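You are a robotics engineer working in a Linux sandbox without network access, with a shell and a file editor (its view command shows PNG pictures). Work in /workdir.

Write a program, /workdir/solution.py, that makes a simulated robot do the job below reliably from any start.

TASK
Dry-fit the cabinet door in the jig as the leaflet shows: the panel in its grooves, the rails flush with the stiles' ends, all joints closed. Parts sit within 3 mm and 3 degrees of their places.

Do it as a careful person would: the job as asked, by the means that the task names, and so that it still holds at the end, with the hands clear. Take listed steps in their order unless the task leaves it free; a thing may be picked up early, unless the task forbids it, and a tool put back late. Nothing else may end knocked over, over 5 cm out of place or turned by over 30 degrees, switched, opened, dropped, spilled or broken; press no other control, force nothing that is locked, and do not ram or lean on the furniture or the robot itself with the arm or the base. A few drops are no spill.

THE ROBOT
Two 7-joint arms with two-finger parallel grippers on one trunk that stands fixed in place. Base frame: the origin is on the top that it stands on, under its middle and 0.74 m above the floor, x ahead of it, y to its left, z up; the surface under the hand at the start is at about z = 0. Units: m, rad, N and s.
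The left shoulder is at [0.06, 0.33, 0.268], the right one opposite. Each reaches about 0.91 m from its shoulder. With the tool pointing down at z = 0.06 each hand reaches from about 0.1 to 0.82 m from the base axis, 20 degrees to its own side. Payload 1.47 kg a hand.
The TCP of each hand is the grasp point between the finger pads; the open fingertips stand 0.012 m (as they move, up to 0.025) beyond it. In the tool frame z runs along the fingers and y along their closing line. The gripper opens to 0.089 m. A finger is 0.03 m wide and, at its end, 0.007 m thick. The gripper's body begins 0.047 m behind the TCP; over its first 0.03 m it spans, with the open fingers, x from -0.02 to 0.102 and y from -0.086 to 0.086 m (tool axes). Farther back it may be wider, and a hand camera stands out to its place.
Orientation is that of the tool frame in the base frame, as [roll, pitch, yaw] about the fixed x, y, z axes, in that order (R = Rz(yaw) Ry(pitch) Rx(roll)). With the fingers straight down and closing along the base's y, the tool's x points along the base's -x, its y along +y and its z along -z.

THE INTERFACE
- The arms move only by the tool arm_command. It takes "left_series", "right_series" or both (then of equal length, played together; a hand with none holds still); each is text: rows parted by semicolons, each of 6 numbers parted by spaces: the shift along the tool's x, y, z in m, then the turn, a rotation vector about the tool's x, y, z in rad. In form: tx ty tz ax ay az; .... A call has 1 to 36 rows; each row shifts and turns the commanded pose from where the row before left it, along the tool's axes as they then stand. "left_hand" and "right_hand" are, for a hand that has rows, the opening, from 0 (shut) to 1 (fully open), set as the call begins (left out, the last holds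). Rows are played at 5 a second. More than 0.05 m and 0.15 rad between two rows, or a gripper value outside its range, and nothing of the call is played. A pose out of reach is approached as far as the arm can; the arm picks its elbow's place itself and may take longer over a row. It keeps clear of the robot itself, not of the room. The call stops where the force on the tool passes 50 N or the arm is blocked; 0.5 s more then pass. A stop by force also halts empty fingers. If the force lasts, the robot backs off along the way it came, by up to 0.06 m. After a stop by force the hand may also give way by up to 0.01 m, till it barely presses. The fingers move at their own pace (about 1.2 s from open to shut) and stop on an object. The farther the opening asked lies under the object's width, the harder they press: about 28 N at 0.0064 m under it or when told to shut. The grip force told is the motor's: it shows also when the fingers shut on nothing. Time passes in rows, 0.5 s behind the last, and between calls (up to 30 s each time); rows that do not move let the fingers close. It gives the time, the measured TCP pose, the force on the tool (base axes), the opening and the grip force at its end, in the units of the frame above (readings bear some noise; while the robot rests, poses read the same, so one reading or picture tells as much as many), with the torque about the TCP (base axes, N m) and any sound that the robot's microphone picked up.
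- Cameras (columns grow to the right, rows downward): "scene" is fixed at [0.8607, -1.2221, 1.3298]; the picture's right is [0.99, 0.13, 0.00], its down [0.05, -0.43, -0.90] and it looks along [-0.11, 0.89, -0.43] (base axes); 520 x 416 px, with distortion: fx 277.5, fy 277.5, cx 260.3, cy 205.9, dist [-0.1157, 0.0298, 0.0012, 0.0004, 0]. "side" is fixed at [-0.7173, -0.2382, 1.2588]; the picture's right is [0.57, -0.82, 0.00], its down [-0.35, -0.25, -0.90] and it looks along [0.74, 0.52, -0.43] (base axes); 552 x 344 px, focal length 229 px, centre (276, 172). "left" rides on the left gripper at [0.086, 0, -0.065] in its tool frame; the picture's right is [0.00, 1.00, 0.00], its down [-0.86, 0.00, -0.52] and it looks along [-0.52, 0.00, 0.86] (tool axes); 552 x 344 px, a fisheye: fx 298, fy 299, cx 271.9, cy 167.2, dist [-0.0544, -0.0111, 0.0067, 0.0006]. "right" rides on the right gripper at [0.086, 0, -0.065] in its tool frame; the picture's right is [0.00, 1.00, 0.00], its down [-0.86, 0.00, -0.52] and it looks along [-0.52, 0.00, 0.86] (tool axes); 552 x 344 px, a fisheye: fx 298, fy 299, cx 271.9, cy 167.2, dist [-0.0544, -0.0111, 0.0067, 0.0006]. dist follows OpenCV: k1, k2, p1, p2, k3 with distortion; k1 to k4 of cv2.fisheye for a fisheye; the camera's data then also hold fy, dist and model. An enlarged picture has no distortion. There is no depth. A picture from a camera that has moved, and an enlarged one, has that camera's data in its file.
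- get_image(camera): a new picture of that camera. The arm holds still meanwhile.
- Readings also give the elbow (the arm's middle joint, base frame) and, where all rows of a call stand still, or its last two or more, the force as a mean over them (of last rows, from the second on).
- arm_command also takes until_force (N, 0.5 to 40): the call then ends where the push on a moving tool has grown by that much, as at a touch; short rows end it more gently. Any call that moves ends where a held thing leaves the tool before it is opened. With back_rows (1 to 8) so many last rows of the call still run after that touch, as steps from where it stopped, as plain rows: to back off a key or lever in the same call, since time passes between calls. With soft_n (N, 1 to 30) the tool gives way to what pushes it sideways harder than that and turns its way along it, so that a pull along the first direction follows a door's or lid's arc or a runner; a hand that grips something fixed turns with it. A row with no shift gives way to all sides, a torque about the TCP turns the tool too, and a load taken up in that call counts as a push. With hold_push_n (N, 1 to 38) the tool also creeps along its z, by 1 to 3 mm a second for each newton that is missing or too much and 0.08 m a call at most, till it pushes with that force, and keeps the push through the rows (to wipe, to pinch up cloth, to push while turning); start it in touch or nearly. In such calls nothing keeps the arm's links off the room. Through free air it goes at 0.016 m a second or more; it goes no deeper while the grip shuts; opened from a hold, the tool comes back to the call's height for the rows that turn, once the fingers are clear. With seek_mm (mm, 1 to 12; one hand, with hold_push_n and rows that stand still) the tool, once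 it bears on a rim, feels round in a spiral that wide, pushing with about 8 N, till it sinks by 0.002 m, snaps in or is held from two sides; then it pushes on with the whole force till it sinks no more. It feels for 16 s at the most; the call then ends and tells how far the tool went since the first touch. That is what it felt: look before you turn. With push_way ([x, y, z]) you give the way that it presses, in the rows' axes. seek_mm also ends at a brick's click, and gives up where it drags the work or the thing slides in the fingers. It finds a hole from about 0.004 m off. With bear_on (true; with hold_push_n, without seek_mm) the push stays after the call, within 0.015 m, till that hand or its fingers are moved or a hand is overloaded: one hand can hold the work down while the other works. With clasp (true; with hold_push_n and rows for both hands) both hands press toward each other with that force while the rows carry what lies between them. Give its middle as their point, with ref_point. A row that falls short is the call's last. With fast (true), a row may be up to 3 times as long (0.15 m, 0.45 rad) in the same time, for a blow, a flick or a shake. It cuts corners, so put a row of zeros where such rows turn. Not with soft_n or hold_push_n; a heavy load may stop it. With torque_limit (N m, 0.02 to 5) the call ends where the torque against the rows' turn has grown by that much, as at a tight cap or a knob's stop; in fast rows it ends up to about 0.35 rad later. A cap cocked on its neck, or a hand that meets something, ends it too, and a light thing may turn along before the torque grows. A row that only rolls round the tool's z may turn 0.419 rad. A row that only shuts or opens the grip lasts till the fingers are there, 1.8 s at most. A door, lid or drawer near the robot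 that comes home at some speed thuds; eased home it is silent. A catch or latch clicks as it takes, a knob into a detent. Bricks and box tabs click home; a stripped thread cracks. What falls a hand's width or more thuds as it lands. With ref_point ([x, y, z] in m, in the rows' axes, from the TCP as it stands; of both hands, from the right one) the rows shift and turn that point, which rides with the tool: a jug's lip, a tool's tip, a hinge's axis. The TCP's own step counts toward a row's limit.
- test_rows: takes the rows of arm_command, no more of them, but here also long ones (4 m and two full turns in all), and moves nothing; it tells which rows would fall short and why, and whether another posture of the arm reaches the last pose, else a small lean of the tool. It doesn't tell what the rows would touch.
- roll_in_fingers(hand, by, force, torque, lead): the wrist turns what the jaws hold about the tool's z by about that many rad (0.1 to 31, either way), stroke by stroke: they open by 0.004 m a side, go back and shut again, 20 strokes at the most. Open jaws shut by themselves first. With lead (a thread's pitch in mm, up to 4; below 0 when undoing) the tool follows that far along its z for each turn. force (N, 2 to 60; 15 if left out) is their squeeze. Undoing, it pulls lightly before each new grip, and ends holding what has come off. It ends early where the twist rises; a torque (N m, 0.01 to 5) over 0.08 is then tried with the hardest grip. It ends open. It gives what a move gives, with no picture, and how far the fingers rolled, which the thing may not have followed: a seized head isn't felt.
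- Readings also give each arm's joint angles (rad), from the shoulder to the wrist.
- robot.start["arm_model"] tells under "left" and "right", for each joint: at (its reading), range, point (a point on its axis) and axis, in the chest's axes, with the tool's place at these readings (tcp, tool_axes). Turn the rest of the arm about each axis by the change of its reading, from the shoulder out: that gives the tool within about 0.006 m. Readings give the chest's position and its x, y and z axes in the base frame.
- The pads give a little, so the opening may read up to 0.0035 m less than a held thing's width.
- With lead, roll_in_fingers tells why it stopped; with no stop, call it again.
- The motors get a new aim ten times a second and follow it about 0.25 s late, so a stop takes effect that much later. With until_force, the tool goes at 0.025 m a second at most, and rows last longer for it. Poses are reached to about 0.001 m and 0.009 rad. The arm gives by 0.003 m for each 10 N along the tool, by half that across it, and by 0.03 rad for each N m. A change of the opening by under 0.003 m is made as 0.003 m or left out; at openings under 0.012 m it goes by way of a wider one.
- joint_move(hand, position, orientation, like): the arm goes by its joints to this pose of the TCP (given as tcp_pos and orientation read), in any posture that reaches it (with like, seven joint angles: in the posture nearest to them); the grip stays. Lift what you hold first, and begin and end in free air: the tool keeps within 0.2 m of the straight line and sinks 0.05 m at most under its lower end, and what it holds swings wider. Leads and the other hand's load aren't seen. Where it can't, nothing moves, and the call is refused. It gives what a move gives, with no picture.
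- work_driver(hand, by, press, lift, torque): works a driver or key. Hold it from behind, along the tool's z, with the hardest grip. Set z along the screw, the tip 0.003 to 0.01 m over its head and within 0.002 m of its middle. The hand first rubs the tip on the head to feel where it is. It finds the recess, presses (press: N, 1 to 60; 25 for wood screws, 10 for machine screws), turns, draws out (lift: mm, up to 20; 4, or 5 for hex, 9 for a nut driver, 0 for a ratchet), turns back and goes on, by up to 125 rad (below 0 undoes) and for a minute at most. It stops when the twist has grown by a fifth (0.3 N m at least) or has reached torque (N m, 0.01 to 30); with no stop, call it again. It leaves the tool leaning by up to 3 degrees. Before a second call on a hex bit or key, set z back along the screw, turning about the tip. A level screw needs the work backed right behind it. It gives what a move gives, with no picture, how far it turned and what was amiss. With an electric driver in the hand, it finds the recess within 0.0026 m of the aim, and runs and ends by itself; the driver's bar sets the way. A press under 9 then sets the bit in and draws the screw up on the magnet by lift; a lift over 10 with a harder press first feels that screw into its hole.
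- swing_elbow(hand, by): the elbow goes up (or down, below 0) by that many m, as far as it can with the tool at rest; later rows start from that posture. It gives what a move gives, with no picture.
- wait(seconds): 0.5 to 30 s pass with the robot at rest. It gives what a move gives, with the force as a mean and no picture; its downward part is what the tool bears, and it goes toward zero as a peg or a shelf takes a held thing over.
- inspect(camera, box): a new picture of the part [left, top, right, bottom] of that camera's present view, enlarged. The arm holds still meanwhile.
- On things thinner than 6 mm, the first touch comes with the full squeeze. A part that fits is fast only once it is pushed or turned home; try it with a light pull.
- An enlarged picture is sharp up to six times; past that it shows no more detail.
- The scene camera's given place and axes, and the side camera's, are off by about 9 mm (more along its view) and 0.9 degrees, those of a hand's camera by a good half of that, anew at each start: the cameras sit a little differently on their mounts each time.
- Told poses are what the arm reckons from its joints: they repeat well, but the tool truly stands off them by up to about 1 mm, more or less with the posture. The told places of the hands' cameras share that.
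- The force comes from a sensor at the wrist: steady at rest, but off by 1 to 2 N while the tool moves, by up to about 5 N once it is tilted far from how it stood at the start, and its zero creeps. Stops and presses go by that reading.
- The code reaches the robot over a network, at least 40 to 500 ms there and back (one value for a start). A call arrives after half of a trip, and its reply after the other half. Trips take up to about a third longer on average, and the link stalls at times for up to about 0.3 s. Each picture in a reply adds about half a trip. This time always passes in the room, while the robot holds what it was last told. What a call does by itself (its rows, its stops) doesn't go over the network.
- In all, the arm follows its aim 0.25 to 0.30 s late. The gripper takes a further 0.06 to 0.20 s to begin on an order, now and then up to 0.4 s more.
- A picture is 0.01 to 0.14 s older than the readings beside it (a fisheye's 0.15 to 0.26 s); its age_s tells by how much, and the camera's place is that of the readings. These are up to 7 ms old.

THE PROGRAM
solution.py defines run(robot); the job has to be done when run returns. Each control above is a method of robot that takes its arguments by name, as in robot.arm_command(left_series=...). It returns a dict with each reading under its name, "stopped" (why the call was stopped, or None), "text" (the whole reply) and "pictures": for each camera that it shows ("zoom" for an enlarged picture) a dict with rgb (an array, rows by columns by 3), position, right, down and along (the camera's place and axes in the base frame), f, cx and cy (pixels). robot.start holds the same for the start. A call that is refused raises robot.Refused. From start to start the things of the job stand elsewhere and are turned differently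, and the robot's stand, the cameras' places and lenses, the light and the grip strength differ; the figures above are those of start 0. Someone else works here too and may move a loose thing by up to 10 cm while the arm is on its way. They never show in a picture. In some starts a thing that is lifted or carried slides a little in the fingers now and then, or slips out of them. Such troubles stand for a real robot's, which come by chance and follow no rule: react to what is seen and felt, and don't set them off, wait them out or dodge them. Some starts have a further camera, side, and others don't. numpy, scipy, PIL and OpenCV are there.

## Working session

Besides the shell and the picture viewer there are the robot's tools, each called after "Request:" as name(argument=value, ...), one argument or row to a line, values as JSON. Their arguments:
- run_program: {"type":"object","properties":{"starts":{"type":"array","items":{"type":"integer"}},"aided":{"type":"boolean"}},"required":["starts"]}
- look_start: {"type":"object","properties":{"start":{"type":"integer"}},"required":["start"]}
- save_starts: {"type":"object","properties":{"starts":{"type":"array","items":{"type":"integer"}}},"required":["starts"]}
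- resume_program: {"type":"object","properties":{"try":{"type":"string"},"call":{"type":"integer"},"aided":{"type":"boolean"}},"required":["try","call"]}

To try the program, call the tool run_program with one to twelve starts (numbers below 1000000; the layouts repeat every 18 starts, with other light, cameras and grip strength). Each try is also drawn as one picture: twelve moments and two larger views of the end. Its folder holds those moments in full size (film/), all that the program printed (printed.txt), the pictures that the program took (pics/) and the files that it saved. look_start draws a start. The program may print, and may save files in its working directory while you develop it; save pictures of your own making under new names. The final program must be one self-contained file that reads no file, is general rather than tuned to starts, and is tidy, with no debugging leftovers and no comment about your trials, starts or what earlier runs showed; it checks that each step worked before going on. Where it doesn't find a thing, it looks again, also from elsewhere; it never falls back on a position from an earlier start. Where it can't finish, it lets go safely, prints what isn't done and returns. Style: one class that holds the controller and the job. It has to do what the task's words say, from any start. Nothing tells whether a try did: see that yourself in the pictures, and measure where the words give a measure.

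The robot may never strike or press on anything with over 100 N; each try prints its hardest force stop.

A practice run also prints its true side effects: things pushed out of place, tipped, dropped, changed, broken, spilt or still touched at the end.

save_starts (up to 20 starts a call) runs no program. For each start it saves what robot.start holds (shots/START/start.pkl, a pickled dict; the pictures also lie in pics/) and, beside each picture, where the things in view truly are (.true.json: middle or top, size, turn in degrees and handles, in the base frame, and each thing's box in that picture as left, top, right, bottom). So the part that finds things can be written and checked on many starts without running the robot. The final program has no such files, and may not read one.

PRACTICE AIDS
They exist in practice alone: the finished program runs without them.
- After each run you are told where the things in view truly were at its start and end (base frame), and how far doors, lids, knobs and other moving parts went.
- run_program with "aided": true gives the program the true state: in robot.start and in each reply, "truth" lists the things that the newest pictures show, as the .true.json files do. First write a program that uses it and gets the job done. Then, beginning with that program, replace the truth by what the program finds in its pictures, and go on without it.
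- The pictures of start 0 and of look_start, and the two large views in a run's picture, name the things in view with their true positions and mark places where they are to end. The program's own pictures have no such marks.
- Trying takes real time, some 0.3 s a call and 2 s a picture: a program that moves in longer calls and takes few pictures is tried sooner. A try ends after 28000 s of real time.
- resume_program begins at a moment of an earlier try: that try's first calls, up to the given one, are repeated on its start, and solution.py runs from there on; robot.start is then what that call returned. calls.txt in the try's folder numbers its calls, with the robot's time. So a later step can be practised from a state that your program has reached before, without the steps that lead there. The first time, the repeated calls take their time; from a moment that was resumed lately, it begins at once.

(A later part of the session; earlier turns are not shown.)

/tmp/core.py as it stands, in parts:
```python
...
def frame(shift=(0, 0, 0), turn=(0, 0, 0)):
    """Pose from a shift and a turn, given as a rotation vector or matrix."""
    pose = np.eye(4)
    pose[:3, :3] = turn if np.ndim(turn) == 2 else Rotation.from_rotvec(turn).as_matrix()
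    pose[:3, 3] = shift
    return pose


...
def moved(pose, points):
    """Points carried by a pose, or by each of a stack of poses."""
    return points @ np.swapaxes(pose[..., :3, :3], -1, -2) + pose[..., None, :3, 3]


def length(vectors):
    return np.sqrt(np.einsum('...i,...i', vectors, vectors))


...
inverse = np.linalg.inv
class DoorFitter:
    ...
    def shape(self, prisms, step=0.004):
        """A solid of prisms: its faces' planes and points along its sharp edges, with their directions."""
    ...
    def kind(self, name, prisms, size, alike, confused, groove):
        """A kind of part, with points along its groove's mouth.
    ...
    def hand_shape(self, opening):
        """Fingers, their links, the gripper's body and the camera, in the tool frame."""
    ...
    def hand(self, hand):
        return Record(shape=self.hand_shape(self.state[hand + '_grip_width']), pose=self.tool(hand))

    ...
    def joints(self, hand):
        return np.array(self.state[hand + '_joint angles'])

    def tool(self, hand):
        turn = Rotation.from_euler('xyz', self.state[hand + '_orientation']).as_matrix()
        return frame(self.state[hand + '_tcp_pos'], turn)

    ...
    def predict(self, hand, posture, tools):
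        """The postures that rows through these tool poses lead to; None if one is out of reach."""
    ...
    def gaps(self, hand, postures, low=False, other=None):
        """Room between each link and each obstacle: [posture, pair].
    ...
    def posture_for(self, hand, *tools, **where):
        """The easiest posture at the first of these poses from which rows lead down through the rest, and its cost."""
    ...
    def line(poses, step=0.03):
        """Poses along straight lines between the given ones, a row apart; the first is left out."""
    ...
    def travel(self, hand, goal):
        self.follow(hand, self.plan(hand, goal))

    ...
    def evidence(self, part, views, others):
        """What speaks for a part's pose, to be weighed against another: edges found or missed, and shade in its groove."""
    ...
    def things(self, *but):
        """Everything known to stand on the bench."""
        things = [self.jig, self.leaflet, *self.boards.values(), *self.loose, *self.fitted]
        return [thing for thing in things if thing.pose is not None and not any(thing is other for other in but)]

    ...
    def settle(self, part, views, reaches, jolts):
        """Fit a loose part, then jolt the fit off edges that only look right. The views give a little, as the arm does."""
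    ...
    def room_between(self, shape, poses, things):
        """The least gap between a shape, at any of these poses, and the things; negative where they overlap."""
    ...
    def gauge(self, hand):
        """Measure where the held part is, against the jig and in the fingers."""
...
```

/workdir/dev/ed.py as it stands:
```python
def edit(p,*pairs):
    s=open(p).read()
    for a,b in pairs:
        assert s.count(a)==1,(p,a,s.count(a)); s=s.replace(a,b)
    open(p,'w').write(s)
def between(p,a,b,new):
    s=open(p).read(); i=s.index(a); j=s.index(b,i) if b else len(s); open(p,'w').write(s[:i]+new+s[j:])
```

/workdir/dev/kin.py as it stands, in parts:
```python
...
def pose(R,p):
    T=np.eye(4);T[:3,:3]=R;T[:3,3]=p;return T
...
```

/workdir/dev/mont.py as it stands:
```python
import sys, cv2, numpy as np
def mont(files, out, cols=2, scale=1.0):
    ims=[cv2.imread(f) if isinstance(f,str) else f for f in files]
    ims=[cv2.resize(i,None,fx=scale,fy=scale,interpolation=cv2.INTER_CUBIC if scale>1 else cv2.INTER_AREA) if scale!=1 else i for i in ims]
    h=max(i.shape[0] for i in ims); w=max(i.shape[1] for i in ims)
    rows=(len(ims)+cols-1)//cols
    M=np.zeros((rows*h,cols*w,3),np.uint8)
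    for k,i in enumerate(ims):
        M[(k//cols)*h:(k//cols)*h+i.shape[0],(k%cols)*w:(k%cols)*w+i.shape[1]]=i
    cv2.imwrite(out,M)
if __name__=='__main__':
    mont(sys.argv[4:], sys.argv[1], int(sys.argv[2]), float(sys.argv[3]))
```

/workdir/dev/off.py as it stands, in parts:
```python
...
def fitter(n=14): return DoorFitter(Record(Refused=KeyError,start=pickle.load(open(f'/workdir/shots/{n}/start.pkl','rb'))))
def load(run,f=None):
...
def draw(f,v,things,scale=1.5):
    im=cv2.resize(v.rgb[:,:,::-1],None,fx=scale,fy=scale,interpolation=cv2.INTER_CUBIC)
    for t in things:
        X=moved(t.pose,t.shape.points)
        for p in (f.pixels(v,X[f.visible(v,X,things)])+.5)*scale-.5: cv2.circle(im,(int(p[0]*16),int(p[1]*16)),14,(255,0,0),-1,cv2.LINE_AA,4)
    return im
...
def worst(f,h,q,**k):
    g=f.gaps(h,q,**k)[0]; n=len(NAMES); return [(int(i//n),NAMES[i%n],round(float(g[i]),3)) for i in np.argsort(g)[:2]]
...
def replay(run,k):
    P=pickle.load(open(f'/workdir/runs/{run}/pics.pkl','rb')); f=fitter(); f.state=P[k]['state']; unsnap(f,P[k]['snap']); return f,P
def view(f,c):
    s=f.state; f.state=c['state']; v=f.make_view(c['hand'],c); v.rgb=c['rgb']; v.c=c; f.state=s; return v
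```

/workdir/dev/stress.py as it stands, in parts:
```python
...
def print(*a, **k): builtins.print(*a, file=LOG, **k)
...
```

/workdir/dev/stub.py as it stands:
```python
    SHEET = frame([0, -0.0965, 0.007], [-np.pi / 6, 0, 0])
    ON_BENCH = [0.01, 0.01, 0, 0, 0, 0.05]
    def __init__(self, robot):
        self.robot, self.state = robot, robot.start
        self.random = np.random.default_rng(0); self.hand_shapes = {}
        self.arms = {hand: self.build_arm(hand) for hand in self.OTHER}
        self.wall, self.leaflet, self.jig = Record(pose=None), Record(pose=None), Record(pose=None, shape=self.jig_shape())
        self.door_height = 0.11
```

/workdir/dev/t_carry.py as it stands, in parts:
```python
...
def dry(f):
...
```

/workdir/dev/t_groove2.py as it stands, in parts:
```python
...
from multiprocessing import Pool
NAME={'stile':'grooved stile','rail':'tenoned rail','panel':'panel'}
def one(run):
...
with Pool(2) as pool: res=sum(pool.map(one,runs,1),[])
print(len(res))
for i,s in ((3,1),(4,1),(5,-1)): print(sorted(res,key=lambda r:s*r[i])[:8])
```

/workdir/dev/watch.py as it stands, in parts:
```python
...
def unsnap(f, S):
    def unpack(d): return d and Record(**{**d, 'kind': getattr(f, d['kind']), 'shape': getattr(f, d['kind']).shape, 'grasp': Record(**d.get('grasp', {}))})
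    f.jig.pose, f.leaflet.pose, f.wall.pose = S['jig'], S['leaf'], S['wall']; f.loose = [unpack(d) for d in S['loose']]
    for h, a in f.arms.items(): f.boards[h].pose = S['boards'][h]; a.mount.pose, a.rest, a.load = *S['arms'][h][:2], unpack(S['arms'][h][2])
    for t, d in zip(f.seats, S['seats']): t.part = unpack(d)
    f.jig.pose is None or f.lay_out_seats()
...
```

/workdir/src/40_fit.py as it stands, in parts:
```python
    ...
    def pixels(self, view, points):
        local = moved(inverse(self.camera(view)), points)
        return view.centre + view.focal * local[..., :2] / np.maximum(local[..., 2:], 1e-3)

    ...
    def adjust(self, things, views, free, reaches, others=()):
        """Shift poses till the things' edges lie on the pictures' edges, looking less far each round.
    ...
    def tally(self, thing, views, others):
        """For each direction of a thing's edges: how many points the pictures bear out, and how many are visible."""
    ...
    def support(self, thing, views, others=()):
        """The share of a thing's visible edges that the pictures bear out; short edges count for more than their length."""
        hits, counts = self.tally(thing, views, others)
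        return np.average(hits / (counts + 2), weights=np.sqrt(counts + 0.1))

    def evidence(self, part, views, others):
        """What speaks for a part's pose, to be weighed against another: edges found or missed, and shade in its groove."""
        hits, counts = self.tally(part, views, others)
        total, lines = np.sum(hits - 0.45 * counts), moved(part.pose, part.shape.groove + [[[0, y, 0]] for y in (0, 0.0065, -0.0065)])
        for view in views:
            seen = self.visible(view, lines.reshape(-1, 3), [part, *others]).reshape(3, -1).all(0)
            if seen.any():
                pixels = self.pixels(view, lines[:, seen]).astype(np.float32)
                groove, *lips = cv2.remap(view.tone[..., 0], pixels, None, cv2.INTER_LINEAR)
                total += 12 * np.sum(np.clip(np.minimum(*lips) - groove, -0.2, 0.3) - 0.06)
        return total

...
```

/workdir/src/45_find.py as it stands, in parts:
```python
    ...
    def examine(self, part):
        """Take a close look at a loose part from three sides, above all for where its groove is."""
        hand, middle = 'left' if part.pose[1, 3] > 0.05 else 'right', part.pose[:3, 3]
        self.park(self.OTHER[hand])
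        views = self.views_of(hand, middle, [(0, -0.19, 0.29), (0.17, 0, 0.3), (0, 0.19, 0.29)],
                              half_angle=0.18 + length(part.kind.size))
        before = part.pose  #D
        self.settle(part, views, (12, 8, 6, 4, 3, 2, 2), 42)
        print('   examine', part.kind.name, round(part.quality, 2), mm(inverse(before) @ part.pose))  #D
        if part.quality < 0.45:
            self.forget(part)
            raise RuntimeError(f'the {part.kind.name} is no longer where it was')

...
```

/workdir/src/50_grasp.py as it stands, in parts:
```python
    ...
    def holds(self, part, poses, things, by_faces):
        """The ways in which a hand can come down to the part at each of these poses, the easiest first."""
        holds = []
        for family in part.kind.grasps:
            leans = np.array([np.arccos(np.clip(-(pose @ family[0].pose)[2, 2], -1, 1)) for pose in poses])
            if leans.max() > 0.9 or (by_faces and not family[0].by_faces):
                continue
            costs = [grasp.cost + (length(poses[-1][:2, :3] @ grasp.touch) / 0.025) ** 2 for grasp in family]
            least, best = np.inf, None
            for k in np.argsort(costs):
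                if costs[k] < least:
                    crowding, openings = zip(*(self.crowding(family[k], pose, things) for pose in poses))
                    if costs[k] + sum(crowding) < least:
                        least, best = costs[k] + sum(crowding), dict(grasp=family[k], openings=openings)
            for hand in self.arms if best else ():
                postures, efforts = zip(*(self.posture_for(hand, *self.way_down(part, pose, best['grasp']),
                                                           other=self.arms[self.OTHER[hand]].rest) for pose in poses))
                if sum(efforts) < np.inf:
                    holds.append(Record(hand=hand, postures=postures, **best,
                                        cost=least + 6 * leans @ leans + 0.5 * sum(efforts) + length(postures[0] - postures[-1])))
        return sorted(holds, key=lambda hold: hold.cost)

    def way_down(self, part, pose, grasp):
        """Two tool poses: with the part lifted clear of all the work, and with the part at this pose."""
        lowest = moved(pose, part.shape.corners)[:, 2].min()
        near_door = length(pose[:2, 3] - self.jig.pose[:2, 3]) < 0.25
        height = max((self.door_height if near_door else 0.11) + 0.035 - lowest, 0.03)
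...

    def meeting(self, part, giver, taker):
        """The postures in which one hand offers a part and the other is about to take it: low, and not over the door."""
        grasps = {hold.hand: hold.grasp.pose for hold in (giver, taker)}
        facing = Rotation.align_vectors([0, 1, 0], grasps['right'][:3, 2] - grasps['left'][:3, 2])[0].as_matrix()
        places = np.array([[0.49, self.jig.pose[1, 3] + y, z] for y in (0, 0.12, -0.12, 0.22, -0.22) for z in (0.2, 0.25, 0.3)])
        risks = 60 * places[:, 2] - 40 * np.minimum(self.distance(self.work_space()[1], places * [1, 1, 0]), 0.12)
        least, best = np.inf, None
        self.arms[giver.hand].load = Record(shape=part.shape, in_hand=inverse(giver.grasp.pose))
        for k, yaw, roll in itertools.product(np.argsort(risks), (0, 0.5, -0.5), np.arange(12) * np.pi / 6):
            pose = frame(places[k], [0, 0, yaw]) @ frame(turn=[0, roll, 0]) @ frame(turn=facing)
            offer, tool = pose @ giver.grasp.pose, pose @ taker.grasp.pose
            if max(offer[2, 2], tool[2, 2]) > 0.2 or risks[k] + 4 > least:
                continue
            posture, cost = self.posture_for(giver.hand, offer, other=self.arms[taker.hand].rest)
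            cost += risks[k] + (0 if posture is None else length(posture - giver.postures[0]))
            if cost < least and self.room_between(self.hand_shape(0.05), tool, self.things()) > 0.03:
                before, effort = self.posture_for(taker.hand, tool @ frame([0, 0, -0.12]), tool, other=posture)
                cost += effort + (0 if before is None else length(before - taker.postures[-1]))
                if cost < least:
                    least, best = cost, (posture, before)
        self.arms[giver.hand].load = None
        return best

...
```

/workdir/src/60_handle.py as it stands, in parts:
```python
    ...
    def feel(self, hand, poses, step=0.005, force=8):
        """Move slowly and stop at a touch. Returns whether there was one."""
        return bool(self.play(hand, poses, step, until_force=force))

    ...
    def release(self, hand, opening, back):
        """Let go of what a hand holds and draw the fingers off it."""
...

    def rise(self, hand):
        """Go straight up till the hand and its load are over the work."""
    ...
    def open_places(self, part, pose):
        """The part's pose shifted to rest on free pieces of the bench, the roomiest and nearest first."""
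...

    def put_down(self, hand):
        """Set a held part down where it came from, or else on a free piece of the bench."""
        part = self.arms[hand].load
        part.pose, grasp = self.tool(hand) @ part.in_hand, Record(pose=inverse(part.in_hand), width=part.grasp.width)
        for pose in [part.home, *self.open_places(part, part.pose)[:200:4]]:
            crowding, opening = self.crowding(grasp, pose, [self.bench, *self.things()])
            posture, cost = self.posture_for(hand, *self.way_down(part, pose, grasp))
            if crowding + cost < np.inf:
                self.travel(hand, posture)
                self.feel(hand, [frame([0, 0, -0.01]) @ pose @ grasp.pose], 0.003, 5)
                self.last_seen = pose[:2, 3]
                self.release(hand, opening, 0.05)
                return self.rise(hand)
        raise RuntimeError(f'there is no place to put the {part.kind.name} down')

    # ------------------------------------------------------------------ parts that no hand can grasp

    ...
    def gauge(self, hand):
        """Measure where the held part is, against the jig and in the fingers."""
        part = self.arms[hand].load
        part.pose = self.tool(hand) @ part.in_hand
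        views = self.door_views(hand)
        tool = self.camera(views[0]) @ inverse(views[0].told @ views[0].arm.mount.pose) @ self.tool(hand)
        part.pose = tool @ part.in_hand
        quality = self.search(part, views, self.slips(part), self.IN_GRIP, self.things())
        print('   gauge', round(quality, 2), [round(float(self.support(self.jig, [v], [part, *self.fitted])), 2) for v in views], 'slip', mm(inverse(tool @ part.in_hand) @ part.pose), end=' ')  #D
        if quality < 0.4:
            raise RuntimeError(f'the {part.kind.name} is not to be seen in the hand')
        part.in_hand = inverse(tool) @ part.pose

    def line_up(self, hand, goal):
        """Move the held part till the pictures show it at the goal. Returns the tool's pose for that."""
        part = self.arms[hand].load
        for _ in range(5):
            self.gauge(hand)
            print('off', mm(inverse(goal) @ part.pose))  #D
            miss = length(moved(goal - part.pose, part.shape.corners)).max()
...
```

```bash
cd /workdir && cat > dev/t_g3.py <<'E'
from off import *
NAME={'stile':'grooved stile','rail':'tenoned rail','panel':'panel'}
ims=[]
for run,k in [(a.split(':')[0],int(a.split(':')[1])) for a in sys.argv[1:]]:
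    f,P=replay(run,k); j=k
    while j<len(P) and j<k+3 and 'examine' in P[j]['stack']: j+=1
    unsnap(f,P[j]['snap']); after=[p.pose for p in f.loose]; unsnap(f,P[k]['snap'])
    p=[p for p in f.loose if not any(np.allclose(p.pose,a) for a in after)][0]
    V=[view(f,c) for c in P[k:j]]; p0=p.pose
    T=[t for c in P[k:j] for t in c['truth'] if NAME[p.kind.name] in t['name']]
    t=min(T,key=lambda t:length(p0[:3,3]-t['centre'])); print(run,k,t['centre'],t['tilt'],t['yaw'])
    for r in range(3):
        p.pose=p0; f.settle(p,V,(12,8,6,4,3,2,2),42); print(p.pose[:3,3],p.pose[:3,2],p.pose[:3,0],round(p.quality,2),round(f.evidence(p,V,f.things(p))))
    for v in V:
        n=f'/tmp/g{len(ims)}.png'; cv2.imwrite(n,draw(f,v,[p],1.2)); ims.append(n)
os.system('python3 dev/mont.py /tmp/m.png 3 0.7 '+' '.join(ims))
E
dev/py dev/t_g3.py 033_start110:64 031_start16:42
```

```text
033_start110 64 [0.482, 0.348, 0.027] 90 12.0
[0.4816 0.3468 0.0267] [ 0.2107 -0.9775 -0.0016] [-0.94   -0.2031  0.274 ] 0.8 103
[0.4816 0.3467 0.0267] [ 0.2108 -0.9775 -0.0016] [-0.9398 -0.2031  0.2748] 0.79 107
[0.4816 0.3468 0.0267] [ 0.2107 -0.9776 -0.0017] [-0.9396 -0.203   0.2755] 0.8 108
031_start16 42 [0.435, -0.129, 0.029] 0 0.0
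[ 0.435  -0.1285  0.0275] [ 0.0012 -0.0074  1.    ] [ 1.     -0.004  -0.0013] 0.84 695
[ 0.4345 -0.1261  0.0219] [0.0017 0.0023 1.    ] [ 1.     -0.0043 -0.0017] 0.71 200
[ 0.435  -0.1285  0.0276] [ 0.0013 -0.0073  1.    ] [ 1.     -0.0039 -0.0013] 0.84 693
```

View /tmp/m.png

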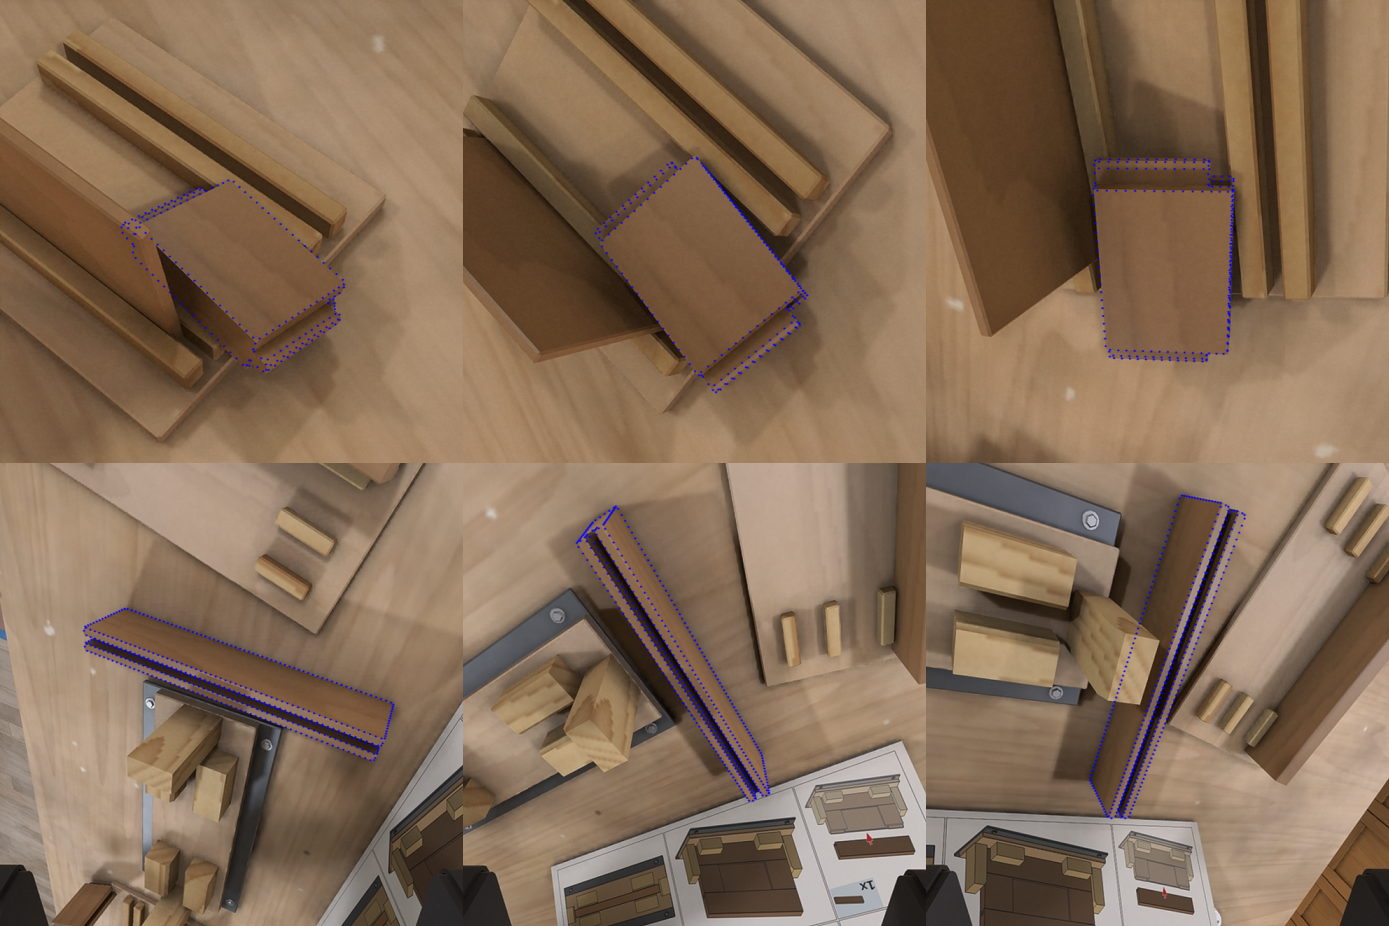

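```bash
cd /workdir && python3 - <<'E'
import sys; sys.path.insert(0,'dev')
from ed import edit
edit('src/40_fit.py',('''        hits, counts = self.tally(part, views, others)
        total, lines = np.sum(hits - 0.45 * counts), moved(part.pose, part.shape.groove + [[[0, y, 0]] for y in (0, 0.0065, -0.0065)])
''','''        hits, counts = self.tally(part, views, others)
        lines = moved(part.pose, part.shape.groove + [[[0, y, 0]] for y in (0, 0.0065, -0.0065)])
        total = np.sum(hits - 0.45 * counts)
'''),
('''                total += 12 * np.sum(np.clip(np.minimum(*lips) - groove, -0.2, 0.3) - 0.06)
''','''                distinct = np.clip(length(pixels[1] - pixels[2]) - 5, 0, 12)
                total += distinct @ (np.clip(np.minimum(*lips) - groove, -0.2, 0.3) - 0.06)
'''))
edit('src/45_find.py',("2, 2), 42)","2, 2), 60)"))
edit('dev/t_groove2.py',("2,2),42)","2,2),60)"),("print(len(res))","pickle.dump(res,open('/tmp/g2.pkl','wb')); res=[r for r in res if r[5]<100]; print(len(res))"))
E
cat > dev/t_g4.py <<'E'
from off import *
from multiprocessing import Pool
def one(run):
    out=[]; f,P=replay(run,0); last=-9
    for k in range(len(P)-1):
        if 'gauge' in P[k]['stack'] and 'gauge' in P[k+1]['stack'] and k>last+1:
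            last=k
            unsnap(f,P[k]['snap']); f.state=P[k]['state']; hand=P[k]['hand']; part=f.arms[hand].load
            if part is None or part.kind is f.panel: continue
            V=[view(f,c) for c in P[k:k+2]]; it=iter(V); f.picture=lambda *a: next(it)
            so=sys.stdout; sys.stdout=open(os.devnull,'w')
            try: f.gauge(hand)
            except RuntimeError: pass
            sys.stdout=so
            o=f.things(); tw=Record(shape=part.shape,pose=part.pose@part.kind.confused[1])
            f.adjust([tw],V,[(tw,f.IN_GRIP)],(4,3,2,2),o)
            out.append((run,k,part.kind.name,round(float(f.support(part,V,o)),2),round(float(f.support(tw,V,o)),2),round(f.evidence(part,V,o)-f.evidence(tw,V,o))))
    return out
runs=[os.path.basename(r) for r in sorted(glob.glob('/workdir/runs/03[239]_start*'))]
with Pool(2) as pool: res=sum(pool.map(one,runs,1),[])
print(len(res))
for n in ('rail','stile'): print(sorted([r for r in res if r[2]==n],key=lambda r:r[5])[:14])
E
time dev/py dev/t_g4.py
```

```text
multiprocessing.pool.RemoteTraceback: 
"""
Traceback (most recent call last):
  File "/workdir/dev/t_g4.py", line 12, in one
    try: f.gauge(hand)
         ~~~~~~~^^^^^^
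  File "/tmp/core.py", line 1491, in gauge
    print('   gauge', round(quality, 2), [round(float(self.support(self.jig, [v], [part, *self.fitted])), 2) for v in views], 'slip', mm(inverse(tool @ part.in_hand) @ part.pose), end=' ')  #D
                                                                                                                                      ^^
NameError: name 'mm' is not defined
"""

The above exception was the direct cause of the following exception:

Traceback (most recent call last):
  File "/workdir/dev/t_g4.py", line 20, in <module>
    with Pool(2) as pool: res=sum(pool.map(one,runs,1),[])
                                  ~~~~~~~~^^^^^^^^^^^^
NameError: name 'mm' is not defined

real	0m26.306s
user	0m46.168s
sys	0m2.969s
```

```bash
cd /workdir && sed -i 's/^def one(run):/import core; core.mm=lambda T: np.round(1000*motion(T),1)\ndef one(run):/' dev/t_g4.py && time dev/py dev/t_g4.py
```

```text
410
[('039_start207', 62, 'rail', 0.58, 0.86, -84), ('039_start207', 64, 'rail', 0.56, 0.83, -84), ('039_start207', 66, 'rail', 0.56, 0.83, -84), ('039_start207', 68, 'rail', 0.55, 0.8, -80), ('032_start4', 47, 'rail', 0.87, 0.69, 32), ('032_start17', 47, 'rail', 0.76, 0.66, 37), ('039_start210', 78, 'rail', 0.68, 0.59, 38), ('039_start204', 49, 'rail', 0.82, 0.67, 39), ('032_start4', 43, 'rail', 0.87, 0.69, 40), ('032_start4', 41, 'rail', 0.86, 0.67, 43), ('032_start4', 45, 'rail', 0.88, 0.68, 43), ('033_start102', 66, 'rail', 0.85, 0.73, 44), ('033_start107', 47, 'rail', 0.8, 0.66, 45), ('039_start210', 84, 'rail', 0.84, 0.69, 45)]
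[('032_start7', 84, 'stile', 0.82, 0.63, 45), ('032_start17', 30, 'stile', 0.76, 0.87, 47), ('033_start109', 145, 'stile', 0.86, 0.66, 47), ('032_start12', 177, 'stile', 0.86, 0.64, 51), ('032_start1', 86, 'stile', 0.85, 0.62, 52), ('032_start6', 84, 'stile', 0.84, 0.64, 55), ('039_start207', 38, 'stile', 0.77, 0.83, 56), ('033_start107', 30, 'stile', 0.76, 0.84, 57), ('032_start2', 175, 'stile', 0.81, 0.6, 62), ('033_start111', 107, 'stile', 0.91, 0.65, 62), ('033_start100', 28, 'stile', 0.74, 0.72, 63), ('033_start103', 82, 'stile', 0.84, 0.62, 63), ('032_start3', 166, 'stile', 0.78, 0.59, 66), ('032_start0', 92, 'stile', 0.83, 0.62, 67)]
real	1m29.327s
user	2m50.088s
sys	0m2.750s
```

```bash
cd /workdir && python3 - <<'E'
import sys; sys.path.insert(0,'dev')
from ed import edit
edit('src/60_handle.py',('''        part.in_hand = inverse(tool) @ part.pose

    def line_up''','''        part.in_hand = inverse(tool) @ part.pose
        for turn in part.kind.confused[1:2]:
            twin = Record(shape=part.shape, pose=part.pose @ turn)
            self.adjust([twin], views, [(twin, self.IN_GRIP)], (4, 3, 2, 2), self.things())
            if self.evidence(twin, views, self.things()) > self.evidence(part, views, self.things()) + 20:
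                raise RuntimeError(f"the {part.kind.name}'s groove faces the wrong way")

    def line_up'''))
E
tail -32 runs/039_start212/log.txt | cut -c1-220; cat dev/t_carry.py; cat dev/fake.py; cat dev/watch.py; cat dev/stress.py dev/main.py dev/build
```

```text
<39>   sight left 0.83 [-0.3 -0.6 0.2|0 0 0]
<40>   sight left 0.9 [-0.3 -0.1 0.1|0 0 -0]
   gripped 0.0192 [0.0, 0.5, 0.4] [-0.0 -0.6 1.0|6 -2 -1]
   weight rail 0.6 False
<41><42>   gauge 0.86 [0.89, 0.78] slip [-1.3 -0.8 0.3|-0 -56 2] off [-0.8 -1.2 -29.7|-1 -52 -7]
<43><44>   gauge 0.85 [0.85, 0.78] slip [-0.2 0.4 -0.3|1 1 0] off [-0.5 0.1 -0.0|3 1 3]
<45><46>   gauge 0.85 [0.88, 0.78] slip [0.1 -0.2 0.5|0 -2 1] off [0.6 -0.6 -33.9|3 1 3]
<47><48>   gauge 0.84 [0.88, 0.77] slip [0.3 0.2 0.2|0 -1 -0] off [0.1 0.1 0.0|4 -2 -6]
   lower 0 0 [0.3 0.1 -0.1|-0 -1 2] [-0.4, 0.7, 0.6] [-0.1, 0.01, -0.04] True
<49><50>   check first rail 0.77 [-0.4 -0.1 0.2|0 -4 -0]
<51><52><53>   examine rail 0.68 [0.9 -0.6 -0.6|2 1 10]
563 second rail l w57 o[83] t[ 0  4 24] lean11 c11 r w19 o[45] t[ 0  0 17] lean0 c2
<54>   sight left 0.73 [0.6 -0.3 -0.6|-0 -0 0]
<55>   sight left 0.88 [0.0 -0.6 -0.2|-0 -0 0]
   gripped 0.0572 [0.1, 0.9, 0.3] [-0.6 0.2 0.9|1 -4 0]
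   weight rail 0.3 False
<56>   sight right 0.82 [-0.4 1.0 -1.0|7 -7 3]
<57>   sight right 0.82 [-0.1 0.1 -0.2|1 8 2]
   gripped 0.0192 [2.5, 1.2, 0.2] [-0.2 -0.1 1.0|0 -7 -1]
623 Setback: the left arm has no free way.
631 Setback: there is no place to put the rail down.
632 Setback: there is no place to put the rail down.
633 Setback: there is no place to put the rail down.
634 Setback: there is no place to put the rail down.
635 Setback: there is no place to put the rail down.
636 Setback: there is no place to put the rail down.
637 Setback: there is no place to put the rail down.
638 Setback: there is no place to put the rail down.
Giving up: there is no place to put the rail down.
The hands are not clear: there is no place to put the rail down.
Not fitted: second rail, panel, top stile.
cpu 122 calls 639 pics 58
from off import *
import core
from fake import Fake
from builtins import print
def dry(f):
    k=Fake(14,core); k.f=f; k.st=dict(f.state); f.robot=k; f.sight=lambda *a:None; f.check_grips=lambda:None; k.carry=[]
    f.force=lambda h:np.zeros(3)
    put=k.put
    def put2(h,q):
        if f.arms[h].load: k.carry.append((f.forward(h,q)[0][0]@f.arms[h].load.in_hand)[:3,3])
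        return put(h,q)
    k.put=put2
    def grip(h,o): k.st=f.state=dict(k.st); f.state[h+'_grip_width']=o or f.want
    f.grip=grip; take=f.take
    def take2(part,hold,p): f.want=hold.grasp.width; take(part,hold,p); k.first=getattr(k,'first',k.calls+k.swings)
    f.take=take2; core.print=lambda *a,**k:None; core.mm=mm
    return k
def cases(runs):
    for r in runs:
        P=pickle.load(open(f'runs/{r}/pics.pkl','rb'))
        for i,c in enumerate(P):
            if c['stack'][-3:]==['fetch','take','sight'] and 'examine' in P[i-1]['stack']:
                f=fitter(); f.state=P[i-1]['state']; unsnap(f,c['snap'])
                seat=[s for s in f.seats if not s.part][0]; tcp=np.array(P[i+1]['state'][c['hand']+'_tcp_pos'])
                part=min([p for p in f.loose if p.kind is seat.kind],key=lambda p:length(p.pose[:3,3]-tcp))
                tr=f.travel; f.travel=lambda *a:None
                for h in f.arms: f.arms[h].rest=None; f.park(h)
                f.travel=tr
                yield r,i,f,part,seat
if __name__=='__main__':
  for r,i,f,part,seat in cases(sys.argv[1:]):
    k=dry(f); t=time.time(); at=part.pose
    try:
        g,h,m=f.choose_holds(part,seat)
        f.fetch(part,g,h,m); f.travel(h.hand,h.postures[-1]); C=np.array(k.carry)
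        print(r[4:],i,seat.kind.name,show(g,at),m and h.hand[0] or '-',f'calls {k.calls+k.swings-k.first} rows {len(C)} len {length(np.diff(C,axis=0)).sum():.2f}',np.round(C.min(0)[:2],2),np.round(C.max(0),2),f'{time.time()-t:.0f}s',flush=True)
    except Exception as e: print(r,i,'FAIL',repr(e))
import numpy as np, pickle, time, sys
from scipy.spatial.transform import Rotation
class Fake:
    def __init__(s,n,S,drift=0.03):
        s.start=pickle.load(open(f'/workdir/shots/{n}/start.pkl','rb')); s.st=dict(s.start); s.S=S; s.rng=np.random.default_rng(n); s.drift=drift; s.trace=[]; s.calls=0; s.swings=0
    def put(s,h,q):
        T=s.f.forward(h,q)[0][0]; s.st=dict(s.st); s.st.update({h+'_joint angles':q,h+'_tcp_pos':T[:3,3],h+'_orientation':Rotation.from_matrix(T[:3,:3]).as_euler('xyz'),'stopped':None}); s.trace.append(q); return s.st
    def arm_command(s,**k):
        h='left' if 'left_series' in k else 'right'; q=np.array(s.st[h+'_joint angles']); T=s.f.tool(h); s.calls+=1; b=s.rng.normal(0,s.drift,7)
        for r in k[h+'_series'].split(';'):
            r=np.array(r.split(),float); T=T@s.S.frame(r[:3],r[3:]); q1=s.f.reach(h,q[None],T,4)[0]; q=s.f.reach(h,q1+b*np.linalg.norm(q1-q),T,3)[0][0]; s.put(h,q)
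        return s.st
    def swing_elbow(s,hand,by):
        q=np.array(s.st[hand+'_joint angles']); T=s.f.forward(hand,q)[0][0]; z=s.f.elbow_height(hand,q)[0]+by; s.swings+=1
        for i in range(100):
            w,r,_=s.f.swivel(hand,q[None])
            if (z-s.f.elbow_height(hand,q)[0])*by<=0 or abs(r[0])<.003: break
            q=s.f.reach(hand,q+w*np.sign(r*by)*.05,T,3)[0][0]; s.put(hand,q)
        return s.st
    def wait(s,seconds): return s.st
    def inspect(s,camera,box): s.boxes=getattr(s,'boxes',[])+[(box,s.st[camera+'_joint angles'])]; return {'text':'','pictures':{'zoom':{}}}
    Refused=Exception


import pickle, time
np.set_printoptions(precision=4, suppress=True, linewidth=170)
import traceback
MAX_CALLS = 2200
def pack(p): return p and {k: (v.name if k == 'kind' else vars(v) if k == 'grasp' else v) for k, v in vars(p).items() if k != 'shape'}
def snap(f): return dict(jig=f.jig.pose, leaf=f.leaflet.pose, wall=f.wall.pose, boards={h: b.pose for h, b in f.boards.items()}, arms={h: (a.mount.pose, a.rest, pack(a.load)) for h, a in f.arms.items()}, loose=[pack(p) for p in f.loose], seats=[pack(t.part) for t in f.seats])
def unsnap(f, S):
    def unpack(d): return d and Record(**{**d, 'kind': getattr(f, d['kind']), 'shape': getattr(f, d['kind']).shape, 'grasp': Record(**d.get('grasp', {}))})
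    f.jig.pose, f.leaflet.pose, f.wall.pose = S['jig'], S['leaf'], S['wall']; f.loose = [unpack(d) for d in S['loose']]
    for h, a in f.arms.items(): f.boards[h].pose = S['boards'][h]; a.mount.pose, a.rest, a.load = *S['arms'][h][:2], unpack(S['arms'][h][2])
    for t, d in zip(f.seats, S['seats']): t.part = unpack(d)
    f.jig.pose is None or f.lay_out_seats()
class Watch:
    def __init__(s, r): s.r = r; s.start = r.start; s.Refused = r.Refused; s.pics = []; s.trace = []; s.n = 0; s.tag = ''
    def __getattr__(s, n):
        def f(**k):
            assert s.n < MAX_CALLS
            o = getattr(s.r, n)(**k); s.n += 1
            for l in o['text'].split('\n'):
                if 'leant' in l or ('stopped' in l and 'until_force' not in k): print('!!', s.n, n, l[:130], o.get(('left' if 'left' in l or 'left_series' in k else 'right') + '_joint angles'))
            if n == 'inspect':
                c = dict(o['pictures']['zoom']); c.update(hand=k['camera'], state=s.last, call=s.n, tag=s.tag, truth=o.get('truth')); c['snap'] = snap(s.f); c['stack'] = [fr.name for fr in traceback.extract_stack()[-9:-2]]; s.pics.append(c); print(f'<{len(s.pics) - 1}>', end='')
            else: s.last = {a: b for a, b in o.items() if a not in ('pictures', 'text', 'truth')}; s.trace.append((s.n, n, s.last, [fr.name for fr in traceback.extract_stack()[-7:-1]]))
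            return o
        return f
    def save(s): pickle.dump(s.trace, open('trace.pkl', 'wb')); pickle.dump(s.pics, open('pics.pkl', 'wb')); print('cpu', round(time.process_time()), 'calls', s.n, 'pics', len(s.pics))
def mm(T): return '[' + ' '.join(f'{v:.1f}' for v in 1000 * motion(T)[:3]) + '|' + ' '.join(f'{v:.0f}' for v in 1000 * motion(T)[3:]) + ']'
def show(h, pose):
    T = pose @ h.grasp.pose
    return f"{h.hand[0]} w{h.grasp.width*1000:.0f} o{[round(o*1000) for o in h.openings]} t{np.round(h.grasp.touch*1000).astype(int)} lean{np.degrees(np.arccos(min(1,-T[2,2]))):.0f} c{h.cost:.0f}"
import builtins, io, traceback
LOG = io.StringIO()
def print(*a, **k): builtins.print(*a, file=LOG, **k)
def run(robot):
    w = Watch(robot); f = w.f = DoorFitter(w)
    rng = np.random.default_rng(int(abs(sum(robot.start['left_joint angles']) + sum(robot.start['right_tcp_pos'])) * 1e4))
    todo, follow = ([3, 4] if rng.random() < 0.5 else [3]), f.follow
    def dropping(hand, path):
        if f.arms[hand].load and len(f.fitted) in todo:
            todo.remove(len(f.fitted)); share = rng.uniform(0.1, 1)
            follow(hand, path[:max(2, int(share * len(path)))]); print('!! let go', f.arms[hand].load.kind.name, round(share, 2), f.tool(hand)[:3, 3])
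            load, f.arms[hand].load = f.arms[hand].load, None
            f.grip(hand, load.grasp.width + 0.012); f.robot.wait(seconds=1); f.arms[hand].load = load; f.grip(hand, 0)
            path = f.plan(hand, path[-1])
        follow(hand, path)
    f.follow = dropping; globals()['MAX_CALLS'] = 1500
    try: f.run()
    except AssertionError: print('!! call limit')
    except Exception: print('!!', traceback.format_exc().replace('\n', '\n!! '))
    w.save(); open('log.txt', 'w').write(LOG.getvalue())
    pickle.dump(dict(snap=snap(f), state=w.last), open('end.pkl', 'wb'))
    shown = 0
    for l in LOG.getvalue().split('\n'):
        if any(k in l for k in ('!!', 'Setback', 'Giving', 'fitted', 'drag ', 'stand up', 'clear')) and 'held thing' not in l:
            shown += 'leant' in l
            if shown < 5 or 'leant' not in l: builtins.print(l[:130 if '!!' in l else 70])
import builtins, io, traceback
LOG = io.StringIO()
def print(*a, **k): builtins.print(*a, file=LOG, **k)
def run(robot):
    w = Watch(robot); f = w.f = DoorFitter(w)
    try: f.run()
    except AssertionError: print('!! call limit')
    except Exception: print('!!', traceback.format_exc().replace('\n', '\n!! '))
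    w.save(); open('log.txt', 'w').write(LOG.getvalue())
    pickle.dump(dict(snap=snap(f), state=w.last), open('end.pkl', 'wb'))
    shown = 0
    for l in LOG.getvalue().split('\n'):
        if any(k in l for k in ('!!', 'Setback', 'Giving', 'fitted', 'drag ', 'clear')) and 'held thing' not in l:
            shown += 'leant' in l
            if shown < 5 or 'leant' not in l: builtins.print(l[:130 if '!!' in l else 70])
#!/bin/sh
cd /workdir && cat src/*.py dev/watch.py dev/${1:-main}.py > solution.py && python3 -m py_compile solution.py
```

```bash
cd /workdir && cat > /tmp/a.py <<'E'
from off import *
T=pickle.load(open('runs/039_start212/trace.pkl','rb')); E=pickle.load(open('runs/039_start212/end.pkl','rb'))
f=fitter(); f.state=E['state']; unsnap(f,E['snap'])
for n,name,st,stack in T:
    if 617<n<633:
        f.state=st; print(n,stack[-3:],f.joints('left').round(2),f.tool('left')[:3,3].round(3),f.tool('left')[:3,2].round(2),worst(f,'left',f.joints('left'))[:1],f.tool('right')[:3,3].round(3),f.tool('right')[:3,2].round(1),st['stopped'])
E
dev/py /tmp/a.py
```

```text
618 ['fetch', 'take', 'force'] [-0.08  0.99  0.04  0.91  0.58  2.38  1.75] [0.511 0.233 0.215] [-0.84 -0.45 -0.31] [(6, 'peer', -0.023)] [0.498 0.171 0.226] [-0.1  0.9 -0.3] None
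619 ['take', 'feel', 'play'] [-0.08  0.99  0.04  0.91  0.58  2.38  1.75] [0.511 0.233 0.215] [-0.84 -0.45 -0.31] [(6, 'peer', -0.031)] [0.493 0.229 0.208] [-0.1  0.9 -0.3] None
620 ['take', 'grip', 'play'] [-0.08  0.98  0.04  0.91  0.58  2.38  1.75] [0.511 0.233 0.215] [-0.84 -0.45 -0.31] [(6, 'peer', -0.031)] [0.493 0.229 0.208] [-0.1  0.9 -0.3] None
621 ['release', 'grip', 'play'] [-0.08  0.98  0.04  0.91  0.58  2.38  1.75] [0.511 0.233 0.215] [-0.84 -0.45 -0.31] [(6, 'peer', -0.031)] [0.493 0.229 0.207] [-0.1  0.9 -0.3] None
622 ['fetch', 'release', 'play'] [-0.12  1.28  0.09  0.37  0.69  2.58  1.96] [0.533 0.245 0.224] [-0.84 -0.45 -0.31] [(6, 'peer', -0.045)] [0.493 0.229 0.208] [-0.1  0.9 -0.3] None
623 ['fetch', 'grip', 'play'] [-0.12  1.28  0.09  0.38  0.69  2.58  1.96] [0.533 0.245 0.223] [-0.84 -0.44 -0.31] [(6, 'peer', -0.045)] [0.493 0.229 0.207] [-0.1  0.9 -0.3] None
624 ['clear_hands', 'grip', 'play'] [-0.12  1.28  0.09  0.38  0.69  2.58  1.96] [0.533 0.245 0.223] [-0.84 -0.44 -0.31] [(6, 'peer', -0.045)] [0.493 0.229 0.207] [-0.1  0.9 -0.3] None
625 ['dropping', 'follow', 'play'] [-0.2   1.23  0.22  0.45  0.56  2.53  1.97] [0.537 0.274 0.229] [-0.81 -0.48 -0.33] [(6, 'peer', -0.016)] [0.493 0.229 0.207] [-0.1  0.9 -0.3] None
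626 ['dropping', 'follow', 'swing'] [-0.2   1.23  0.22  0.45  0.55  2.53  1.97] [0.537 0.274 0.228] [-0.81 -0.48 -0.33] [(6, 'peer', -0.016)] [0.493 0.229 0.207] [-0.1  0.9 -0.3] None
627 ['dropping', 'follow', 'play'] [-0.38  1.07  0.27  0.66  0.4   2.29  1.61] [0.567 0.346 0.218] [-0.63 -0.59 -0.51] [(6, 'peer', 0.05)] [0.493 0.229 0.207] [-0.1  0.9 -0.3] None
628 ['dropping', 'follow', 'play'] [-0.13  0.96  0.32  0.88  0.48  1.38  1.14] [0.737 0.164 0.193] [-0.07 -0.66 -0.75] [(6, 'loose', 0.05)] [0.493 0.229 0.207] [-0.1  0.9 -0.3] None
629 ['dropping', 'follow', 'play'] [-0.14  0.45 -0.07  1.27 -0.2   1.36  0.12] [0.654 0.499 0.298] [ 0.01  0.23 -0.97] [(2, 'rod', 0.06)] [0.493 0.229 0.207] [-0.1  0.9 -0.3] None
630 ['dropping', 'follow', 'play'] [-0.28  0.42 -0.    1.31  0.    1.41 -0.14] [0.63  0.495 0.29 ] [ 0. -0. -1.] [(2, 'rod', 0.06)] [0.493 0.229 0.207] [-0.1  0.9 -0.3] None
631 ['rise', 'feel', 'play'] [-0.28  0.42 -0.    1.31  0.    1.41 -0.14] [0.63  0.495 0.29 ] [-0.  0. -1.] [(2, 'rod', 0.06)] [0.493 0.229 0.213] [-0.1  0.9 -0.3] None
632 ['clear_hands', 'grip', 'play'] [-0.28  0.42 -0.    1.31  0.    1.41 -0.14] [0.63  0.495 0.29 ] [-0.  0. -1.] [(2, 'rod', 0.06)] [0.493 0.229 0.213] [-0.1  0.9 -0.3] None
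```

```bash
cd /workdir && python3 - <<'E'
import sys; sys.path.insert(0,'dev')
from ed import edit
edit('src/50_grasp.py',('''            if cost < least and self.room_between(self.hand_shape(0.05), tool, self.things()) > 0.03:
                before, effort''','''            if cost < least and self.room_between(self.hand_shape(0.05), tool, self.things()) > 0.03:
                retreat = self.predict(giver.hand, posture, self.line([offer, offer @ frame([0, 0, -0.11])]))
                if retreat is None or retreat[-1, 3] < self.LOW[3] or self.gaps(giver.hand, retreat, other=rest).min() < 0.012:
                    continue
                before, effort'''),
("offer, other=self.arms[taker.hand].rest)","offer, other=rest)"),
("        least, best = np.inf, None\n        self.arms[giver.hand].load","        least, best, rest = np.inf, None, self.arms[taker.hand].rest\n        self.arms[giver.hand].load"))
s=open('src/60_handle.py').read()
a=s.index('    def put_down(self, hand):'); b=s.index('    # ------------------------------------------------------------------ parts that no hand')
s=s[:a]+'''    def resting_places(self, part):
        """Where a held part may be set down: where it came from, or squarely under the fingers on the free bench."""
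        yield part.home
        axis = np.abs(part.in_hand[2, :3]).argmax()
        upright = Rotation.align_vectors([0, 0, -1], part.pose[:3, axis] * part.in_hand[2, axis])[0].as_matrix()
        for yaw in (0, 1, -1, 2, -2, 3):
            yield from self.open_places(part, frame(part.pose[:3, 3], [0, 0, yaw]) @ frame(turn=upright @ part.pose[:3, :3]))[:120:4]

    def put_down(self, hand):
        """Set a held part down and let go of it; for want of a better place, right under the hand."""
        part = self.arms[hand].load
        part.pose, grasp = self.tool(hand) @ part.in_hand, Record(pose=inverse(part.in_hand), width=part.grasp.width)
        for pose in self.resting_places(part):
            crowding, opening = self.crowding(grasp, pose, [self.bench, *self.things()])
            posture, cost = self.posture_for(hand, *self.way_down(part, pose, grasp))
            if crowding + cost < np.inf:
                self.travel(hand, posture)
                break
        else:
            pose, opening = frame([0, 0, -part.pose[2, 3]]) @ part.pose, grasp.width + 0.016
        self.feel(hand, [frame([0, 0, -0.01]) @ pose @ grasp.pose], 0.003, 5)
        self.last_seen = pose[:2, 3]
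        self.release(hand, opening, 0.05)
        self.rise(hand)

'''+s[b:]
open('src/60_handle.py','w').write(s)
E
cat > /tmp/a.py <<'E'
from t_carry import *
E=pickle.load(open('runs/039_start212/end.pkl','rb'))
f=fitter(); f.state=E['state']; unsnap(f,E['snap']); k=dry(f); t=time.time()
f.put_down('right'); print(np.array(k.carry)[[0,-1]],f.tool('right'),time.time()-t)
E
dev/py /tmp/a.py; (dev/py dev/t_carry.py $(cd runs; ls -d 032_start*) > /tmp/c1.txt &  dev/py dev/t_carry.py 039_start212 $(cd runs; ls -d 033_start*) > /tmp/c2.txt; wait); cat /tmp/c1.txt /tmp/c2.txt | wc -l;  cat /tmp/c1.txt /tmp/c2.txt | grep -v ' - calls' | cut -c1-150
```

```text
[[0.4895 0.2555 0.2172]
 [0.33   0.24   0.0373]] [[-0.4972  0.8677 -0.      0.33  ]
 [ 0.8677  0.4972  0.      0.24  ]
 [ 0.     -0.     -1.      0.1673]
 [ 0.      0.      0.      1.    ]] 1.8069517612457275
139
start0 62 rail l w57 o[73] t[ 0 -4 22] lean15 c15 r calls 38 rows 214 len 0.70 [ 0.34 -0.07] [0.49 0.34 0.27] 27s
start1 56 rail l w57 o[83] t[ 0 -1 -5] lean0 c4 r calls 17 rows 177 len 1.08 [ 0.47 -0.09] [0.62 0.57 0.26] 16s
start12 54 rail l w57 o[83] t[0 3 0] lean0 c6 r calls 16 rows 151 len 1.20 [ 0.49 -0.24] [0.62 0.53 0.26] 19s
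start12 65 rail l w57 o[83] t[ 0 -3  0] lean0 c7 r calls 16 rows 182 len 1.20 [ 0.49 -0.24] [0.62 0.53 0.25] 20s
start14 50 rail l w57 o[83] t[  0  -4 -24] lean11 c11 r calls 25 rows 178 len 0.55 [ 0.46 -0.05] [0.5  0.25 0.26] 18s
start2 28 stile r w19 o[45] t[-40   0 -10] lean3 c5 l calls 14 rows 129 len 0.46 [ 0.49 -0.2 ] [0.52 0.02 0.25] 13s
start2 38 stile r w19 o[45] t[-40   0 -10] lean6 c5 l calls 16 rows 165 len 0.50 [ 0.49 -0.2 ] [0.52 0.02 0.26] 13s
start2 74 rail l w57 o[83] t[ 0 -1  2] lean14 c5 r calls 24 rows 167 len 0.98 [ 0.45 -0.2 ] [0.59 0.39 0.25] 17s
start2 85 rail l w57 o[83] t[ 0  4 -3] lean15 c9 r calls 30 rows 195 len 0.79 [ 0.25 -0.01] [0.59 0.48 0.26] 20s
start2 96 rail l w57 o[83] t[ 0 -4 16] lean15 c15 r calls 39 rows 261 len 1.05 [ 0.29 -0.2 ] [0.59 0.4  0.26] 23s
start3 71 rail l w57 o[65] t[  0  -5 -26] lean0 c20 r calls 32 rows 120 len 0.72 [ 0.34 -0.04] [0.6  0.42 0.27] 21s
start4 54 rail r w57 o[83] t[  0  -5 -27] lean18 c18 l calls 21 rows 221 len 0.59 [ 0.46 -0.05] [0.5  0.27 0.27] 22s
start5 32 stile r w57 o[83] t[-40  -5   0] lean1 c10 l calls 16 rows 169 len 0.51 [ 0.44 -0.21] [0.5  0.02 0.29] 16s
start5 41 stile r w57 o[83] t[40  5  0] lean1 c9 l calls 16 rows 171 len 0.48 [ 0.43 -0.14] [0.5  0.02 0.29] 14s
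start5 82 rail l w57 o[83] t[0 3 0] lean2 c8 r calls 31 rows 205 len 0.87 [ 0.37 -0.2 ] [0.55 0.24 0.26] 20s
start6 39 rail l w19 o[45] t[  0   0 -23] lean0 c2 r calls 14 rows 105 len 0.48 [0.37 0.09] [0.61 0.27 0.25] 18s
start7 54 rail l w57 o[83] t[  0   1 -12] lean3 c4 r calls 25 rows 152 len 0.67 [ 0.49 -0.07] [0.57 0.42 0.26] 16s
start212 54 rail l w57 o[83] t[ 0  4 24] lean11 c11 r calls 27 rows 203 len 0.58 [ 0.46 -0.05] [0.51 0.25 0.28] 19s
start101 39 rail l w57 o[73] t[ 0  5 26] lean19 c13 r calls 18 rows 110 len 0.49 [0.49 0.15] [0.51 0.47 0.22] 16s
start101 50 rail l w57 o[83] t[0 3 0] lean0 c6 r calls 28 rows 202 len 1.18 [ 0.48 -0.15] [0.51 0.55 0.22] 19s
start101 67 rail l w57 o[73] t[ 0 -6 10] lean0 c14 r calls 14 rows 134 len 0.75 [ 0.49 -0.15] [0.6  0.21 0.26] 18s
start102 37 stile r w19 o[45] t[ 40   0 -10] lean1 c5 l calls 16 rows 152 len 0.87 [ 0.49 -0.25] [0.54 0.2  0.27] 12s
start102 73 rail l w57 o[83] t[0 3 0] lean0 c6 r calls 15 rows 138 len 1.20 [ 0.49 -0.24] [0.62 0.53 0.26] 18s
start104 54 rail l w57 o[73] t[ 0  4 24] lean11 c12 r calls 35 rows 218 len 0.57 [ 0.46 -0.05] [0.5  0.25 0.27] 18s
start105 58 rail l w57 o[83] t[ 0 -1 12] lean3 c4 r calls 30 rows 172 len 0.62 [ 0.47 -0.02] [0.49 0.43 0.26] 21s
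start108 62 rail r w57 o[73] t[  0   6 -24] lean15 c14 l calls 26 rows 217 len 0.71 [ 0.33 -0.07] [0.49 0.34 0.27] 25s
start109 113 rail l w19 o[45] t[-14   0 -28] lean30 c7 r calls 17 rows 144 len 1.07 [ 0.47 -0.09] [0.62 0.57 0.26] 17s
start110 56 rail l w57 o[83] t[ 0 -1  2] lean14 c5 r calls 23 rows 183 len 0.62 [ 0.45 -0.01] [0.59 0.39 0.27] 20s
start110 67 rail l w57 o[83] t[ 0 -2 28] lean22 c14 r calls 12 rows 93 len 0.55 [ 0.48 -0.01] [0.59 0.35 0.25] 18s
start111 77 rail l w57 o[83] t[ 0 -4 -6] lean15 c10 r calls 29 rows 220 len 0.78 [ 0.31 -0.04] [0.6  0.44 0.27] 21s
```

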